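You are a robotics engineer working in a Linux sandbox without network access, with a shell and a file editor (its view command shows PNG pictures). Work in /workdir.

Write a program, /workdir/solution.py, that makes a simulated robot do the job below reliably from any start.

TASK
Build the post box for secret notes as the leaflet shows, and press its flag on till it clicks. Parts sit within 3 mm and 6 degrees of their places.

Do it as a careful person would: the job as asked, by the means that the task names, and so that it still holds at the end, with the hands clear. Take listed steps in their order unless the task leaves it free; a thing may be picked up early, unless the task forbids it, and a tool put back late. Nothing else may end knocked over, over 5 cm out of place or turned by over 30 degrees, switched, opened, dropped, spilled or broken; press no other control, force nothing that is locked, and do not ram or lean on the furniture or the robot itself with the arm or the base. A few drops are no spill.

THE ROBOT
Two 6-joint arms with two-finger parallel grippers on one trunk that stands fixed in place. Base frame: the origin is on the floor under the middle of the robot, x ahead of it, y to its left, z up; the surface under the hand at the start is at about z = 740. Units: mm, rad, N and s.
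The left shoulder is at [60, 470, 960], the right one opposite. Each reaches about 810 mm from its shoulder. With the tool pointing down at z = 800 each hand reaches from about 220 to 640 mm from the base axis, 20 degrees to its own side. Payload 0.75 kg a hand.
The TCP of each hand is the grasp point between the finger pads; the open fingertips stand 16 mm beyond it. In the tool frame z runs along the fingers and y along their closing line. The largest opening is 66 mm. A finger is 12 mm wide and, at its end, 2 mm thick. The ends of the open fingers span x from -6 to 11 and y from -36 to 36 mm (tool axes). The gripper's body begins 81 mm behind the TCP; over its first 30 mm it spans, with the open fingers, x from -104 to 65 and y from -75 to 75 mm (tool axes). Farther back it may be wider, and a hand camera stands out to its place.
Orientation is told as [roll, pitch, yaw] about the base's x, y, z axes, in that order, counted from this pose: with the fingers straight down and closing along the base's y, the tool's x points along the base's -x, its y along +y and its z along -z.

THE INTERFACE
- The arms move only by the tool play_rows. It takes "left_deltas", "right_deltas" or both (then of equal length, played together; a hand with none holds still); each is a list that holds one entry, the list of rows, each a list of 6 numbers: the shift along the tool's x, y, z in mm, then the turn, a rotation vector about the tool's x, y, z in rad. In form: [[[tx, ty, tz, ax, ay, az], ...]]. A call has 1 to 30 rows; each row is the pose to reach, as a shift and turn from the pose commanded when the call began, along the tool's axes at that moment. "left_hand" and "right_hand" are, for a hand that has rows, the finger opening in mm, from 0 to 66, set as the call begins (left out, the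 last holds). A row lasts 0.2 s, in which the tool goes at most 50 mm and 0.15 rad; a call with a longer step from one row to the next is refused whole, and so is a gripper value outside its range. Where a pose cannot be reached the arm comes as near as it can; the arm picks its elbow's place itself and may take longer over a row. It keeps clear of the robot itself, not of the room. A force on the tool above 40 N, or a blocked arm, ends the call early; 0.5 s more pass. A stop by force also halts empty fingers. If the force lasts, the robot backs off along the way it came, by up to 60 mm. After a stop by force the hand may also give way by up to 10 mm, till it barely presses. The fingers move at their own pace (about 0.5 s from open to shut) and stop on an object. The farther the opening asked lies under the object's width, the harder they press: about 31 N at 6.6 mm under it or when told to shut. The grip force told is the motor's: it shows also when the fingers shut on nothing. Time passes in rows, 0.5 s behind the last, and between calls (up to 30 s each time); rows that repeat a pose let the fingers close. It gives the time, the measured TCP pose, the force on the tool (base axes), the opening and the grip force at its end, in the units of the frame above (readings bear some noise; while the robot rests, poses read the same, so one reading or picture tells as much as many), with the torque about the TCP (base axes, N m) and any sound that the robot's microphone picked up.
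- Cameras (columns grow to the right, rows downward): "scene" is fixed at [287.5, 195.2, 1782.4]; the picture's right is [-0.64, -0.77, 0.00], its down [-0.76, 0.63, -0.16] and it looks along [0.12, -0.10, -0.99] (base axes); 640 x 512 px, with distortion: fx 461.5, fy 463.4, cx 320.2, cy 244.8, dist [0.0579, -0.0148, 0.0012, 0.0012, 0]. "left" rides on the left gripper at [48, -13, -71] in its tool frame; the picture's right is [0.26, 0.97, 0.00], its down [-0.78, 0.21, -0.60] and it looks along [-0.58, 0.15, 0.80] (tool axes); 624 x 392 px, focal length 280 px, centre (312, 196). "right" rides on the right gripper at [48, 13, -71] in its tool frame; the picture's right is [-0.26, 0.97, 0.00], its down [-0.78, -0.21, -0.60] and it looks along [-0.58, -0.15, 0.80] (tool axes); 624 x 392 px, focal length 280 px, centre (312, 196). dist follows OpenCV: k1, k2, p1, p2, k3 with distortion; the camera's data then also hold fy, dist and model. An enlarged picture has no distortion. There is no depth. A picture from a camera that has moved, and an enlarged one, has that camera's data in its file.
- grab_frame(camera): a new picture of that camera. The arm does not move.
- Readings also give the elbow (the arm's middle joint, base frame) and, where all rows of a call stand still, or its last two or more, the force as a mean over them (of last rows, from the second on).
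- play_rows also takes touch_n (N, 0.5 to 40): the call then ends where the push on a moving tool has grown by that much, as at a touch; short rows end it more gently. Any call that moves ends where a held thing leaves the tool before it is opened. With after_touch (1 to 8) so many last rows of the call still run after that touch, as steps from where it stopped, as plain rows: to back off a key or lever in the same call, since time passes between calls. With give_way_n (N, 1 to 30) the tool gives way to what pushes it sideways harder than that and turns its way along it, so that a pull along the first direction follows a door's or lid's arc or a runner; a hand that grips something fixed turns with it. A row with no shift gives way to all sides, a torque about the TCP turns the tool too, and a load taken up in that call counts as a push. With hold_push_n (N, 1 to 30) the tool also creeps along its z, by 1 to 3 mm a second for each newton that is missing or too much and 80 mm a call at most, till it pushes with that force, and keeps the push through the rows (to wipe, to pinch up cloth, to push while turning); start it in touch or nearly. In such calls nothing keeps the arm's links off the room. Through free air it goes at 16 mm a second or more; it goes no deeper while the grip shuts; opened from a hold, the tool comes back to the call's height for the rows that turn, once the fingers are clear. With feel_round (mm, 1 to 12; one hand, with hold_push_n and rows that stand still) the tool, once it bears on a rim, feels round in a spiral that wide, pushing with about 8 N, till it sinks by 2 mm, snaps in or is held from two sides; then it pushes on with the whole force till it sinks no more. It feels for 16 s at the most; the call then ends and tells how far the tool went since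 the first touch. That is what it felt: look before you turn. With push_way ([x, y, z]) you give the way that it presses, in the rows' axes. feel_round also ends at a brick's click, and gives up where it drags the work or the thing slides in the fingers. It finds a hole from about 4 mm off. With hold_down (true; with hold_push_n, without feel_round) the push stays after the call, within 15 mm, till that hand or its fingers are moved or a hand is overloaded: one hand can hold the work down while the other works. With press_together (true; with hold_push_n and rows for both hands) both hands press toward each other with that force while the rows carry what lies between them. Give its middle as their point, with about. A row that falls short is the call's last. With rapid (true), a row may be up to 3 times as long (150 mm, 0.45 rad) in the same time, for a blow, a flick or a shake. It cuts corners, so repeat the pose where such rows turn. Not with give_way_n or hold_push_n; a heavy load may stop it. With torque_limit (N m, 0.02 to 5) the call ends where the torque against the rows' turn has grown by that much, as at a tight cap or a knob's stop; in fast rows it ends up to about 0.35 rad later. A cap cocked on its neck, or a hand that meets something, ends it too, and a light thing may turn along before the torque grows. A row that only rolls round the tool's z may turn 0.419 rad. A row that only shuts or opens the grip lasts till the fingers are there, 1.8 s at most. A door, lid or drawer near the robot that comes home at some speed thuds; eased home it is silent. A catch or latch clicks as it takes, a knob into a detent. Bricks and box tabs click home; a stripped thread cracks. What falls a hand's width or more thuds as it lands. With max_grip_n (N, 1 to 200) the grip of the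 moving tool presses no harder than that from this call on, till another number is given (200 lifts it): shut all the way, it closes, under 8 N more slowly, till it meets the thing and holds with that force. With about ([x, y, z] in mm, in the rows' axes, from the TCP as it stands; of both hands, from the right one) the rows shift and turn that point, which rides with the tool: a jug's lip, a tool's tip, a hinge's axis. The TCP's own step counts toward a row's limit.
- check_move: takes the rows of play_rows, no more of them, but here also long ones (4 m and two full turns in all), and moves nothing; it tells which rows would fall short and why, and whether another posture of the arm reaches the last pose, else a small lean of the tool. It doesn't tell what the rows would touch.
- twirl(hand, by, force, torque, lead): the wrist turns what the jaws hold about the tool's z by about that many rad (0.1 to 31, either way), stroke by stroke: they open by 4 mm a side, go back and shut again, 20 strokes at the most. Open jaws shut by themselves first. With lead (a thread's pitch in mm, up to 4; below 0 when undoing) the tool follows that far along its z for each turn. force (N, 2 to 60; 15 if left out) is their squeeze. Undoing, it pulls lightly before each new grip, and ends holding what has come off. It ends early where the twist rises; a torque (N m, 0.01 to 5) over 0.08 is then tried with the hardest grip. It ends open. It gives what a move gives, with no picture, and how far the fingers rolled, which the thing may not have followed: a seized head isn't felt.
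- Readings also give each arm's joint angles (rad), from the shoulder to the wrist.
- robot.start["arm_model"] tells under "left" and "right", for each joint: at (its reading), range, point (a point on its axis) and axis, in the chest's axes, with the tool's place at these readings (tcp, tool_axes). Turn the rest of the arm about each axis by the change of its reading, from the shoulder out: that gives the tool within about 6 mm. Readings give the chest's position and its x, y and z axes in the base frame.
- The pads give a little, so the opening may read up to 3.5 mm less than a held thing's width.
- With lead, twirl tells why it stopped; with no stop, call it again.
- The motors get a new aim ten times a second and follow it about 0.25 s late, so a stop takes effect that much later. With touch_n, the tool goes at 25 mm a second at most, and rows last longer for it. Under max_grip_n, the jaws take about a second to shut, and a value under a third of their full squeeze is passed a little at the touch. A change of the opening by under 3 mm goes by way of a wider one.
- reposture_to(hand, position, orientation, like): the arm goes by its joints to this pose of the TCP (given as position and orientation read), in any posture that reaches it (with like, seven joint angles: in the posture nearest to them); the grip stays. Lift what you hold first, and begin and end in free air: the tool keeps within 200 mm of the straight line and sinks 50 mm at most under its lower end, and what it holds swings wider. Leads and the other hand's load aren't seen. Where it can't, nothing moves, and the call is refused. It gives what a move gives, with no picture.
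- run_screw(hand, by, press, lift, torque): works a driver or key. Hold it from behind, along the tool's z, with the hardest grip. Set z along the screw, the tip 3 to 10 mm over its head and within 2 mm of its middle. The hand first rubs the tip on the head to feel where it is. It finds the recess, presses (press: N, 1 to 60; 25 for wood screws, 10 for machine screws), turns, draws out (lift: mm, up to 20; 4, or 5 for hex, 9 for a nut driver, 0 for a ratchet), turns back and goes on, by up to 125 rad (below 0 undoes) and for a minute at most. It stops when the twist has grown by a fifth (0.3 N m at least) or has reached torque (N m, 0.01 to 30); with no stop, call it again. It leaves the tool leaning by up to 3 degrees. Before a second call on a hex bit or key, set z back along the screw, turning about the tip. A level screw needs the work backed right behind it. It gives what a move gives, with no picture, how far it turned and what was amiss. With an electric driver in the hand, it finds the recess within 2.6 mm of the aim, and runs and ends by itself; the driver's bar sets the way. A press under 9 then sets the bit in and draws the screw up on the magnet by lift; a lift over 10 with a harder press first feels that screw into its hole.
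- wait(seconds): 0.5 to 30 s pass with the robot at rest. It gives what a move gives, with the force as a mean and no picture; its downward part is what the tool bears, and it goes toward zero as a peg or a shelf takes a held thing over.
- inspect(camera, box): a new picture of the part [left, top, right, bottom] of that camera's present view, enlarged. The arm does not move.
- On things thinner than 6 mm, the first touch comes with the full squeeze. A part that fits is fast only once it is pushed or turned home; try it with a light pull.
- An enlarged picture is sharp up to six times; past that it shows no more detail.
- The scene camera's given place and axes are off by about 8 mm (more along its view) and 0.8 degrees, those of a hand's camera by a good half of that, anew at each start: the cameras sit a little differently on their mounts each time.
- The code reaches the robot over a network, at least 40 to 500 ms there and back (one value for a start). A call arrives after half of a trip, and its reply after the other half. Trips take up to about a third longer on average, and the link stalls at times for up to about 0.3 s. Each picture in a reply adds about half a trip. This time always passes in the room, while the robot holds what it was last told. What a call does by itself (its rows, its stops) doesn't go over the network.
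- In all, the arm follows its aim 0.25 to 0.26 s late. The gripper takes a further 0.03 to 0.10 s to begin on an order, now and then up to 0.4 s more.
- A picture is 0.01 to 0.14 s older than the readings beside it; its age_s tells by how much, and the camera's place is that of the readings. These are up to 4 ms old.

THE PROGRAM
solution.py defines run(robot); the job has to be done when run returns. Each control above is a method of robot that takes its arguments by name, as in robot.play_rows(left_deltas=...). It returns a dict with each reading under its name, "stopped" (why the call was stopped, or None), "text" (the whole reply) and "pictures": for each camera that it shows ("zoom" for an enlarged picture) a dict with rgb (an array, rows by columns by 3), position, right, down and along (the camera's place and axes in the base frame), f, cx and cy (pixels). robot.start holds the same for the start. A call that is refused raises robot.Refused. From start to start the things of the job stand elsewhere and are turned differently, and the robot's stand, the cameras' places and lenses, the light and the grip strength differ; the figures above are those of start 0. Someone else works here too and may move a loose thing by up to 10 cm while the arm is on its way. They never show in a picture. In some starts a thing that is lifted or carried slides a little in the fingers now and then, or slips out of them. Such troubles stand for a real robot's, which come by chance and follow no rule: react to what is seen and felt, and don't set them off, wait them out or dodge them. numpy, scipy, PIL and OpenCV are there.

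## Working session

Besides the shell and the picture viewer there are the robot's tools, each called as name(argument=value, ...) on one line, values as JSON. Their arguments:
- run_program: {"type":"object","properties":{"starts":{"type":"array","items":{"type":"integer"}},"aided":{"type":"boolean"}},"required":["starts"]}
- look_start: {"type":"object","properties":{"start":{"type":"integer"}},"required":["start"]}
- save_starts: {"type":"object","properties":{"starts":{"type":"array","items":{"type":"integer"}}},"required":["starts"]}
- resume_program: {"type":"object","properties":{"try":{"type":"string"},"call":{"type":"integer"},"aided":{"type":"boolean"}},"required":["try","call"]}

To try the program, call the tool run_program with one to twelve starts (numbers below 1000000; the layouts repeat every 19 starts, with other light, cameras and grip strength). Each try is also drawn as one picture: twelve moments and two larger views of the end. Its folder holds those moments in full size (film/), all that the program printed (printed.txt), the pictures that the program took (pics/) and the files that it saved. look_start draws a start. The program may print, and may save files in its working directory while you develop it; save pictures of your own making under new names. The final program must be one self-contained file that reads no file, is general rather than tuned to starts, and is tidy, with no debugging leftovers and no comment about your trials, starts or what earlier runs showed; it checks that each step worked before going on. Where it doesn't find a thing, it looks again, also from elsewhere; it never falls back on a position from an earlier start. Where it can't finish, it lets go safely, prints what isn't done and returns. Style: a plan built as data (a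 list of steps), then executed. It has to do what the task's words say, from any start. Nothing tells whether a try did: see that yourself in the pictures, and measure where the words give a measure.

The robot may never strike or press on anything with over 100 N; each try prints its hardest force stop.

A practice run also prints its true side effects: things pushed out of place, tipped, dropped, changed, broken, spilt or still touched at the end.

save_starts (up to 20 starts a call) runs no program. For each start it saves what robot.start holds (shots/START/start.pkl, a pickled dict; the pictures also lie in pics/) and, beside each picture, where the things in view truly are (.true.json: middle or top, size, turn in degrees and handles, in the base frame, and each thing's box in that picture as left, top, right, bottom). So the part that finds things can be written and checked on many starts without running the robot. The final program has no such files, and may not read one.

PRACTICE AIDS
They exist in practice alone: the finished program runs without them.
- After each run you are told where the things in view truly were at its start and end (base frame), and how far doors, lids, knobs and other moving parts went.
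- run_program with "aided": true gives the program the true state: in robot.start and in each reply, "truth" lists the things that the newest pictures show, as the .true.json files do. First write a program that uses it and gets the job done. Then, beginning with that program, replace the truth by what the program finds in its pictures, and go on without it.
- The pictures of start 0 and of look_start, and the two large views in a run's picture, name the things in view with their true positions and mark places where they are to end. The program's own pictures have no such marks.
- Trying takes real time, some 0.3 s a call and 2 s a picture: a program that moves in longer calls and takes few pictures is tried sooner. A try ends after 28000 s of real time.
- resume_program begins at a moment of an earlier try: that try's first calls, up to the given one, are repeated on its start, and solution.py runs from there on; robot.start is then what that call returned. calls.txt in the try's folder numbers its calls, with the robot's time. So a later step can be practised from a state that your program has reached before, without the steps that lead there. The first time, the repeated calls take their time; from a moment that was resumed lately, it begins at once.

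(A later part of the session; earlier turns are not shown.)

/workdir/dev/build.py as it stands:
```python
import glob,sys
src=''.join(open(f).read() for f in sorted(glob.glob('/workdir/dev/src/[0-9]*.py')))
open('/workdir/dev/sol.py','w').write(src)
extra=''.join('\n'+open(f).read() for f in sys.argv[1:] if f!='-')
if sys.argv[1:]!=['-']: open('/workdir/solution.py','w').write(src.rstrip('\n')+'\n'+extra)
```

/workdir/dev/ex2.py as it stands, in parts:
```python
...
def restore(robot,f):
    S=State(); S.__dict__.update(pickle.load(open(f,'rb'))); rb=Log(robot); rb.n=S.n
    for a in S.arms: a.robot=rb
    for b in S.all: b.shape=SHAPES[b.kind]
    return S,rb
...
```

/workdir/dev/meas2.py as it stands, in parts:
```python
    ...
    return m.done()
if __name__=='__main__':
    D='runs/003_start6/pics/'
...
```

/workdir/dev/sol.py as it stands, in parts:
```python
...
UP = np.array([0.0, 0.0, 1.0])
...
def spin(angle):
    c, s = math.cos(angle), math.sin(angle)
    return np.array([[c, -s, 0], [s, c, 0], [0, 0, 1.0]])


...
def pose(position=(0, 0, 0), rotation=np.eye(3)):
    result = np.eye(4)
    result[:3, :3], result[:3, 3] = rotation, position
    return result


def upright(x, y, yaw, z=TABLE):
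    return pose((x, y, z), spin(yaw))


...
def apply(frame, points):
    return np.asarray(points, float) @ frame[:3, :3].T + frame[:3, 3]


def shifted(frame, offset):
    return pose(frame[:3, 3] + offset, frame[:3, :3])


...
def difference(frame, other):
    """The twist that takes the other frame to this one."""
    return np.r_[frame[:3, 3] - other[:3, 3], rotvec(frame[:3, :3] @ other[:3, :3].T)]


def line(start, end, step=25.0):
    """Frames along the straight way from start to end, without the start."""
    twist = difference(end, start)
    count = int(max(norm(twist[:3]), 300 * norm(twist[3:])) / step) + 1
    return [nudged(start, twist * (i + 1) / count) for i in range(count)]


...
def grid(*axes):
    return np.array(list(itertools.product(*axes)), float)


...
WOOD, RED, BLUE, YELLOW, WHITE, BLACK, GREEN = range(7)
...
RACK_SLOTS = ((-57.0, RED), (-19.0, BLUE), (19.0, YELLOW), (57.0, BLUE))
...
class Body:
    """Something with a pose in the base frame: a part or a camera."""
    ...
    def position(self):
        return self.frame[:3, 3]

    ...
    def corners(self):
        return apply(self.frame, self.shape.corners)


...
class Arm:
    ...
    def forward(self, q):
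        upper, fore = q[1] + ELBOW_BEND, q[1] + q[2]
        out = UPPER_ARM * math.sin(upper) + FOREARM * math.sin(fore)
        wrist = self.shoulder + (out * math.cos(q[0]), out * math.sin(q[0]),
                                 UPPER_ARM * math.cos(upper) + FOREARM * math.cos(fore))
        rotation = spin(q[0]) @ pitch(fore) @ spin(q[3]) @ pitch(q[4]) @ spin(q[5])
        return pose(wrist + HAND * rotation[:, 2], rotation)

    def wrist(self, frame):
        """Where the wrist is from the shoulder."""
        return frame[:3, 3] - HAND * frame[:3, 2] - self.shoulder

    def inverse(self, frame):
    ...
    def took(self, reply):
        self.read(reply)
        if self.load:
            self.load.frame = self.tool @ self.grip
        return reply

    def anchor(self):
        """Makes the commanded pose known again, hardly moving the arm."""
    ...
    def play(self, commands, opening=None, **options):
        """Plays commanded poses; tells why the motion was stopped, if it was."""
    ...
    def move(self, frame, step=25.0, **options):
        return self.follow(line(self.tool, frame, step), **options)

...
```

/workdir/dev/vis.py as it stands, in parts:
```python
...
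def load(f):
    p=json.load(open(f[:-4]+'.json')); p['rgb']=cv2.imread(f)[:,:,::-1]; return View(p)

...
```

```bash
cd /workdir; cat > dev/ex6.py <<'EOF'
def run(robot):
    sys.stdout=open('log.txt','w',buffering=1)
    S,rb=restore(robot,'/workdir/runs/013_start6/ck_hover.pkl'); a,o=S.arms; p=a.load
    for x in S.arms: x.sag=np.array([0,24,12,2,-1,0])/1000; x.play_of=np.array([5, 14, 9, 2.5, 2, 4]) / 1000
    a.move(shifted(a.tool,UP*30)); a.anchor(); c0=a.inverse(a.command); D=[]
    def go(c,j):
        a.play([a.forward(c)]); q1=a.q.copy(); a.took(rb.wait(seconds=1.5)); r=rb.last
        J=np.array([difference(a.forward(a.q+s),a.forward(a.q)) for s in np.eye(6)*1e-4])*1e4; J[:,:3]/=1000
        D.append((j,c-c0,q1-c0,a.q-c0,J@np.r_[r['left_contact_force'],r['left_torque']],np.delete(r['left_joint angles'],2)*a.signs-c0))
    for j,step,n in ((4,.002,10),(1,.004,8),(3,.002,6)):
        for k in [*range(1,n),*range(n,-n,-1),*range(-n,1)]:
            go(c0+np.eye(6)[j]*step*k,j)
    pickle.dump(D,open('D.pkl','wb'))
EOF
python dev/build.py dev/dbg.py dev/ex0.py dev/ex2.py dev/ex6.py
```

```text
(no output)
```

resume_program(try="runs/013_start6", call=88, aided=true)

```text
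start 6: the program ran to its end; ended at 450 s after 194 calls; force stops 0; side effects: wj post is still touched; picture: runs/022_start6/film.png
truly, at the start (base frame, mm): post box base middle [423.0, 9.0, 750.0], turned 179.0 degrees; grooved post middle [280.0, 26.0, 785.0], turned -100.0 degrees; grooved post middle [384.0, 227.0, 785.0], turned -19.0 degrees; grooved post middle [504.0, 114.0, 785.0], turned -60.0 degrees; grooved post middle [349.0, 117.0, 785.0], turned 174.0 degrees; slotted wall middle [328.0, -205.0, 783.0], turned -90.0 degrees; plywood wall middle [404.0, -205.0, 783.0], turned -90.0 degrees; plywood wall middle [366.0, -205.0, 783.0], turned -90.0 degrees; plywood wall middle [442.0, -205.0, 783.0], turned -90.0 degrees; post box roof middle [488.0, 228.0, 765.0], turned 158.0 degrees; flag middle [297.0, -68.0, 769.0], turned 143.0 degrees; stick-on wax seal middle [412.0, 405.0, 787.0], turned -90.0 degrees
truly, at the end (base frame, mm): post box base middle [420.0, 13.0, 750.0], turned 178.0 degrees; grooved post middle [465.0, 47.0, 841.0], turned 178.0 degrees; grooved post middle [384.0, 227.0, 785.0], turned -19.0 degrees; grooved post middle [504.0, 114.0, 785.0], turned -60.0 degrees; grooved post middle [349.0, 117.0, 785.0], turned 174.0 degrees; slotted wall middle [328.0, -205.0, 783.0], turned -90.0 degrees; plywood wall middle [404.0, -205.0, 783.0], turned -90.0 degrees; plywood wall middle [366.0, -205.0, 783.0], turned -90.0 degrees; plywood wall middle [442.0, -205.0, 783.0], turned -90.0 degrees; post box roof middle [488.0, 228.0, 765.0], turned 158.0 degrees; flag middle [297.0, -68.0, 769.0], turned 143.0 degrees; leaflet middle [745.0, -26.0, 873.0], turned -85.0 degrees; stick-on wax seal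 middle [412.0, 405.0, 787.0], turned -90.0 degrees; seal holder middle [443.0, 405.0, 762.0], turned -90.0 degrees
```

```bash
cd /workdir; python -c "import matplotlib; print(matplotlib.__version__)"; cat > dev/plot.py <<'EOF'
import numpy as np,cv2
def panel(series,title,w=900,h=170):
    im=np.full((h,w,3),255,np.uint8); allv=np.concatenate([s for s in series]); lo,hi=allv.min(),allv.max(); hi=max(hi,lo+1e-6)
    for s,c in zip(series,[(0,0,0),(0,0,255),(255,0,0),(0,160,0)]):
        P=np.c_[np.linspace(40,w-5,len(s)),h-8-(s-lo)/(hi-lo)*(h-25)].astype(np.int32); cv2.polylines(im,[P],False,c,1,cv2.LINE_AA)
        for p in P: cv2.circle(im,tuple(map(int,p)),2,c,-1)
    cv2.putText(im,'%s  [%.1f..%.1f]'%(title,lo,hi),(40,12),0,.45,(0,0,0),1); im[-1]=0; return im
EOF
cd dev; python - <<'EOF'
import pickle,glob,numpy as np,cv2
from plot import panel
D=pickle.load(open(glob.glob('../runs/022*/D.pkl')[0],'rb'))
c,q1,q,t,raw=(np.array([d[i] for d in D]) for i in (1,2,3,4,5))
kp=[43,265,227,10.4,37,10.4]
ims=[]
for j in (1,2,3,4):
    sag=(q-c)[:,j].mean()
    ims.append(panel([c[:,j]*1000,(q[:,j]-sag)*1000,(q[:,j]-sag-t[:,j]/kp[j])*1000],'joint %d cmd(black) q(red) q-tau/kp(blue)'%j,h=220))
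cv2.imwrite('a.png',np.vstack(ims)); print(np.abs(q1-q).mean(0)*1000)
EOF
```

```text
[0.12006551 0.39097451 0.74133807 0.21088929 0.70959438 0.05208333]Traceback (most recent call last):
  File "<string>", line 1, in <module>
    import matplotlib; print(matplotlib.__version__)
    ^^^^^^^^^^^^^^^^^
ModuleNotFoundError: No module named 'matplotlib'
```

View /workdir/dev/a.png

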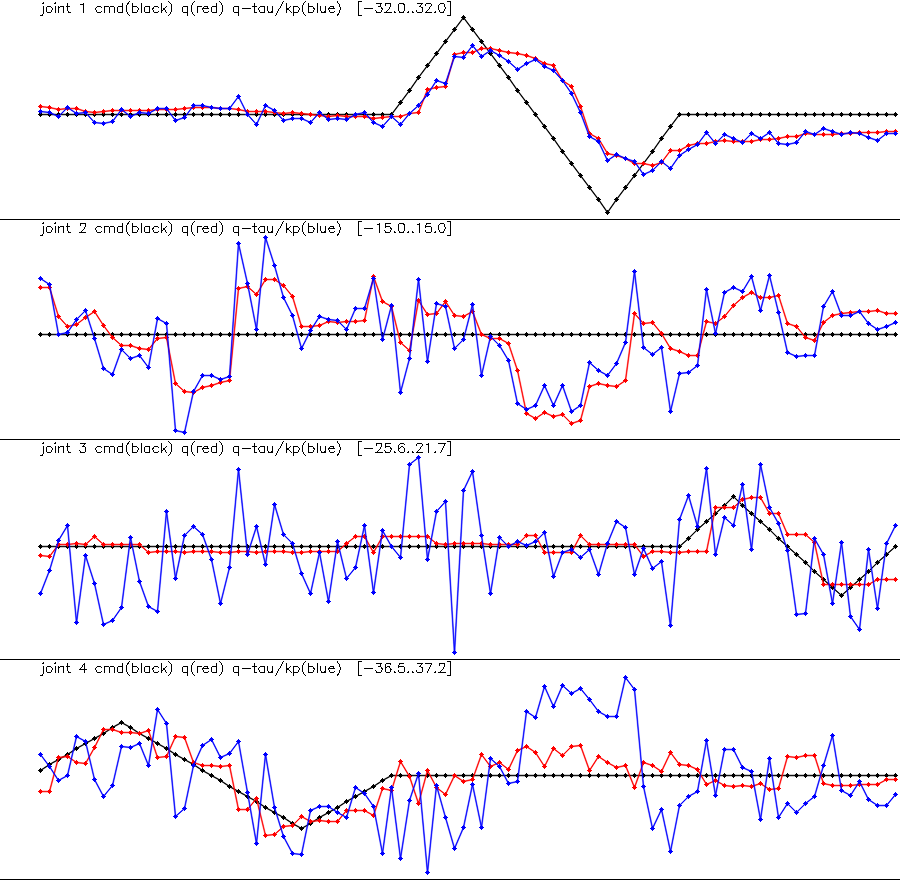

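```bash
cd /workdir; cat > dev/ex6.py <<'EOF'
def run(robot):
    sys.stdout=open('log.txt','w',buffering=1)
    S,rb=restore(robot,'/workdir/runs/013_start6/ck_hover.pkl'); a,o=S.arms; p=a.load
    for x in S.arms: x.sag=np.array([0,24,12,2,-1,0])/1000; x.play_of=np.array([5, 14, 9, 2.5, 2, 4]) / 1000
    a.move(shifted(a.tool,UP*25)); a.anchor(); C=a.command; r=a.wrist(C); R=spin(np.arctan2(r[1],r[0])); P0=p.position.copy()
    def series(tag,H,rows,n=10,jit=0,**kw):
        P=[];Q=[]; rng=np.random.default_rng(1)
        for k in range(n):
            D=shifted(C,rng.normal(0,jit,3))
            a.play([shifted(D,UP*H)]); a.play([shifted(D,UP*H*(1-(i+1)/rows)) for i in range(rows)],**kw)
            P.append((p.position-P0-(D-C)[:3,3])@R); Q.append((a.q-a.inverse(D))*1000)
        P,Q=np.array(P),np.array(Q); print(tag,H,rows,'std',P[1:].std(0),'q',Q[1:].std(0)); print('   rad',P[:,0].round(1),'\n   tan',P[:,1].round(1),'\n   z',P[:,2].round(1))
    series('plain',12,6)
    series('plain',12,1)
    series('plain',12,30)
    series('plain',30,6)
    series('plain',30,1)
    series('touch',12,3,touch_n=10)
    series('jit',12,6,jit=.5)
    series('plain',5,2)
EOF
python dev/build.py dev/dbg.py dev/ex0.py dev/ex2.py dev/ex6.py
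```

```text
(no output)
```

resume_program(try="runs/013_start6", call=88, aided=true)

```text
start 6: the program ran to its end; ended at 393 s after 162 calls; force stops 0; side effects: wj post is still touched; picture: runs/023_start6/film.png
truly, at the start (base frame, mm): post box base middle [423.0, 9.0, 750.0], turned 179.0 degrees; grooved post middle [280.0, 26.0, 785.0], turned -100.0 degrees; grooved post middle [384.0, 227.0, 785.0], turned -19.0 degrees; grooved post middle [504.0, 114.0, 785.0], turned -60.0 degrees; grooved post middle [349.0, 117.0, 785.0], turned 174.0 degrees; slotted wall middle [328.0, -205.0, 783.0], turned -90.0 degrees; plywood wall middle [404.0, -205.0, 783.0], turned -90.0 degrees; plywood wall middle [366.0, -205.0, 783.0], turned -90.0 degrees; plywood wall middle [442.0, -205.0, 783.0], turned -90.0 degrees; post box roof middle [488.0, 228.0, 765.0], turned 158.0 degrees; flag middle [297.0, -68.0, 769.0], turned 143.0 degrees; stick-on wax seal middle [412.0, 405.0, 787.0], turned -90.0 degrees
truly, at the end (base frame, mm): post box base middle [420.0, 13.0, 750.0], turned 178.0 degrees; grooved post middle [468.0, 47.0, 836.0], turned 178.0 degrees; grooved post middle [384.0, 227.0, 785.0], turned -19.0 degrees; grooved post middle [504.0, 114.0, 785.0], turned -60.0 degrees; grooved post middle [349.0, 117.0, 785.0], turned 174.0 degrees; slotted wall middle [328.0, -205.0, 783.0], turned -90.0 degrees; plywood wall middle [404.0, -205.0, 783.0], turned -90.0 degrees; plywood wall middle [366.0, -205.0, 783.0], turned -90.0 degrees; plywood wall middle [442.0, -205.0, 783.0], turned -90.0 degrees; post box roof middle [488.0, 228.0, 765.0], turned 158.0 degrees; flag middle [297.0, -68.0, 769.0], turned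 143.0 degrees; leaflet middle [745.0, -26.0, 873.0], turned -85.0 degrees; stick-on wax seal middle [412.0, 405.0, 787.0], turned -90.0 degrees; seal holder middle [443.0, 405.0, 762.0], turned -90.0 degrees
```

```bash
cd /workdir; cat runs/023*/log.txt
```

```text
plain 12 6 std [0.75 0.17 1.23] q [0.36 0.61 3.72 0.22 2.27 0.  ]
   rad [-2.1  0.   0.6  1.1  0.9 -0.7  1.1  2.   0.5  1.5] 
   tan [ 0.5  0.3  0.3  0.4  0.3  0.4 -0.1  0.2  0.1  0.1] 
   z [0.9 2.7 3.5 4.3 4.2 1.2 3.8 5.5 4.3 5.2]
plain 12 1 std [1.38 0.1  1.73] q [0.39 0.32 5.26 0.94 2.66 0.  ]
   rad [-1.4 -1.6  0.1  0.9  1.6 -0.2  3.1  1.8  1.   2.7] 
   tan [ 0.2  0.1  0.  -0.   0.1  0.1 -0.2 -0.1 -0.  -0. ] 
   z [1.6 2.8 3.2 4.4 5.8 3.3 8.2 6.2 5.8 6.6]
plain 12 30 std [0.43 0.14 0.75] q [0.21 0.5  2.17 0.07 1.66 0.  ]
   rad [1.2 0.2 0.3 1.6 0.6 1.  1.3 1.2 0.9 1.1] 
   tan [-0.2 -0.1 -0.2 -0.5 -0.3 -0.6 -0.5 -0.4 -0.5 -0.5] 
   z [5.6 3.8 4.6 6.3 4.  5.1 5.6 5.4 4.5 5.1]
plain 30 6 std [1.22 0.12 1.7 ] q [0.19 3.69 8.19 0.06 4.01 0.94]
   rad [ 0.7  1.8  1.4  0.9  2.6  0.3  3.8  0.7 -0.2  2.5] 
   tan [-0.1  0.1  0.1 -0.1 -0.1  0.  -0.2 -0.1 -0.2 -0.2] 
   z [5.1 5.6 6.9 5.8 8.3 5.1 9.4 5.3 7.1 9.9]
plain 30 1 std [1.36 0.16 1.21] q [0.2  3.61 8.41 0.07 3.91 2.11]
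   rad [ 1.1  1.  -0.7 -0.8  0.8  0.6  1.3  3.1  3.3  1.7] 
   tan [-0.1 -0.4 -0.1  0.1 -0.3 -0.3 -0.2 -0.4 -0.5 -0.3] 
   z [7.  8.2 6.5 5.  7.  6.6 8.4 7.8 8.5 5.4]
touch 12 3 std [0.86 0.09 1.37] q [0.11 0.19 4.64 0.04 2.52 0.99]
   rad [0.9 0.8 1.1 2.  0.5 1.5 3.3 2.4 1.4 0.7] 
   tan [-0.6 -0.4 -0.5 -0.7 -0.4 -0.5 -0.6 -0.5 -0.4 -0.5] 
   z [5.3 4.7 5.2 7.3 4.4 5.8 8.3 7.6 5.7 4.5]
jit 12 6 std [0.49 0.55 1.02] q [0.98 1.45 1.73 0.14 1.56 0.45]
   rad [1.1 1.4 1.9 1.7 2.8 1.9 2.5 1.6 2.7 1.7] 
   tan [-0.7 -0.4 -0.4 -0.6 -0.1 -0.5  0.1 -0.6  1.2 -0.6] 
   z [5.1 4.4 5.5 6.5 7.6 7.3 6.1 4.8 6.9 6.7]
plain 5 2 std [0.59 0.1  0.21] q [0.15 0.54 1.51 0.07 2.01 0.  ]
   rad [ 1.6  0.7 -0.3 -0.1  0.1  1.   0.6  0.5  0.8  1.7] 
   tan [-0.8 -0.7 -0.8 -0.5 -0.5 -0.5 -0.7 -0.6 -0.6 -0.6] 
   z [6.5 4.6 4.6 4.5 4.7 4.5 4.9 4.9 5.1 4.9]
```

```bash
cd /workdir/dev; python - <<'EOF'
import pickle,numpy as np
L=pickle.load(open('layouts.pkl','rb'))
print(type(L), len(L))
k=list(L)[0] if isinstance(L,dict) else 0
print(L[k] if not isinstance(L[k],list) else L[k][:2])
EOF
ls ../shots | tr '\n' ' '; ls ../shots/0/pics
```

```text
<class 'dict'> 19
[{'name': 'post box base', 'centre': [596.0, -65.0, 750.0], 'size': [124.0, 124.0, 20.0], 'yaw': 128.0, 'tilt': 0, 'foot_top_z': [740.0, 760.0], 'box': [190, 198, 237, 248]}, {'name': 'grooved post', 'centre': [476.0, 108.0, 785.0], 'size': [20.0, 20.0, 90.0], 'yaw': -99.0, 'tilt': 0, 'foot_top_z': [740.0, 830.0], 'box': [279, 171, 299, 216]}]
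0 1 10 11 12 13 14 15 16 17 18 2 3 4 5 6 7 8 9 000_left.json
000_left.png
000_left.true.json
000_right.json
000_right.png
000_right.true.json
000_scene.json
000_scene.png
000_scene.true.json
```

View /workdir/start0/pics/000_scene.png

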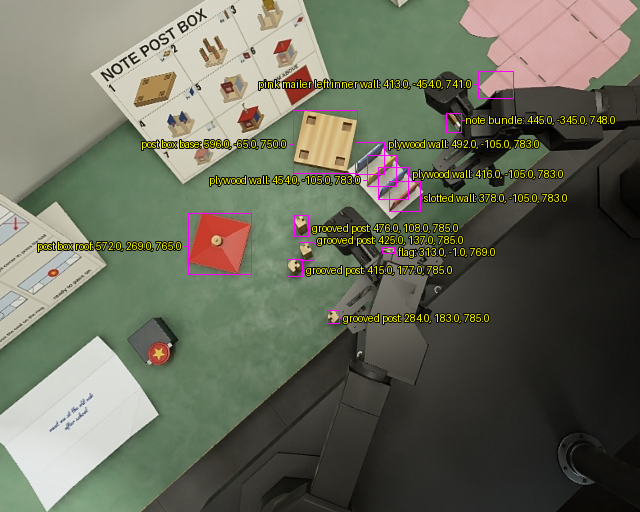

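```bash
cd /workdir/dev; cat > lay.py <<'EOF'
import pickle,numpy as np,cv2
from sol import *
L=pickle.load(open('/workdir/dev/layouts.pkl','rb'))
def tframe(t): return upright(*t['centre'][:2],np.radians(t['yaw']),t['foot_top_z'][0])
def bodies(T):
    g=lambda n:[t for t in T if n in t['name']]
    B=[Body('base',tframe(g('box base')[0]))]+[Body('post',tframe(t)) for t in g('grooved')]
    red=g('slotted')[0]['centre']; B.append(Body('rack',upright(red[0]+57,red[1],0)))
    B+=[Body({RED:'red',BLUE:'blue',YELLOW:'yellow'}[c]+' wall',upright(red[0]+57+x,red[1],0,746)) for x,c in RACK_SLOTS]
    B+=[Body('roof',tframe(g('roof')[0])),Body('flag',tframe(g('flag')[0])@pose((0,-8.5,0)))]
    return B
S=.42
def px(p): p=np.array(p,float); return np.stack([(430-p[...,1])*S,(780-p[...,0])*S],-1).round().astype(np.int32)
def draw(B,label,extra=(),T=()):
    im=np.full((int(600*S),int(800*S),3),255,np.uint8)
    for y in (470,-470): cv2.circle(im,tuple(px((60,y)).tolist()),int(590*S),(200,200,200),1,cv2.LINE_AA)
    col={'base':(0,120,200),'post':(0,0,0),'rack':(150,150,150),'roof':(0,0,255),'flag':(0,160,0)}
    for b in B:
        c=b.corners[[0,2,6,4]]; cv2.polylines(im,[px(c)],True,col.get(b.kind,(255,0,0)),1,cv2.LINE_AA)
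        if b.kind in('base',): cv2.line(im,tuple(px(b.position).tolist()),tuple(px(apply(b.frame,(62,0,0))).tolist()),(0,120,200))
        if b.kind=='post': cv2.line(im,tuple(px(b.position).tolist()),tuple(px(apply(b.frame,(25,25,0))).tolist()),(0,0,0))
    for f,c in extra: cv2.polylines(im,[px(apply(f,grid((-62,62),(-62,62),(0,))[[0,1,3,2]]))],True,c,1,cv2.LINE_AA)
    for t in T:
        if t['name'] in('leaflet','seal holder','note bundle'):
            cv2.polylines(im,[px(apply(tframe(t),grid((-.5,.5),(-.5,.5),(0,))[[0,1,3,2]]*t['size']))],True,(200,0,200),1,cv2.LINE_AA)
    cv2.putText(im,label,(3,im.shape[0]-5),0,.45,(0,0,0),1); im[-1]=0; im[:,-1]=0; return im
def sheet(ims,n=5):
    ims=ims+[ims[0]*0]*(-len(ims)%n); return np.vstack([np.hstack(ims[i:i+n]) for i in range(0,len(ims),n)])
if __name__=='__main__':
    cv2.imwrite('a.png',sheet([draw(bodies(L[k]),str(k),T=L[k]) for k in sorted(L)]))
    print([ (k,[t['yaw'] for t in L[k] if 'box base' in t['name']][0]) for k in sorted(L)])
EOF
cd ..; python dev/build.py -; cd dev; python lay.py
```

```text
[(0, 128.0), (1, 118.0), (2, 171.0), (3, -20.0), (4, 83.0), (5, 69.0), (6, 179.0), (7, 31.0), (8, 61.0), (9, 180.0), (10, -174.0), (11, -2.0), (12, -124.0), (13, 91.0), (14, 147.0), (15, 69.0), (16, -23.0), (17, 18.0), (18, 22.0)]
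```

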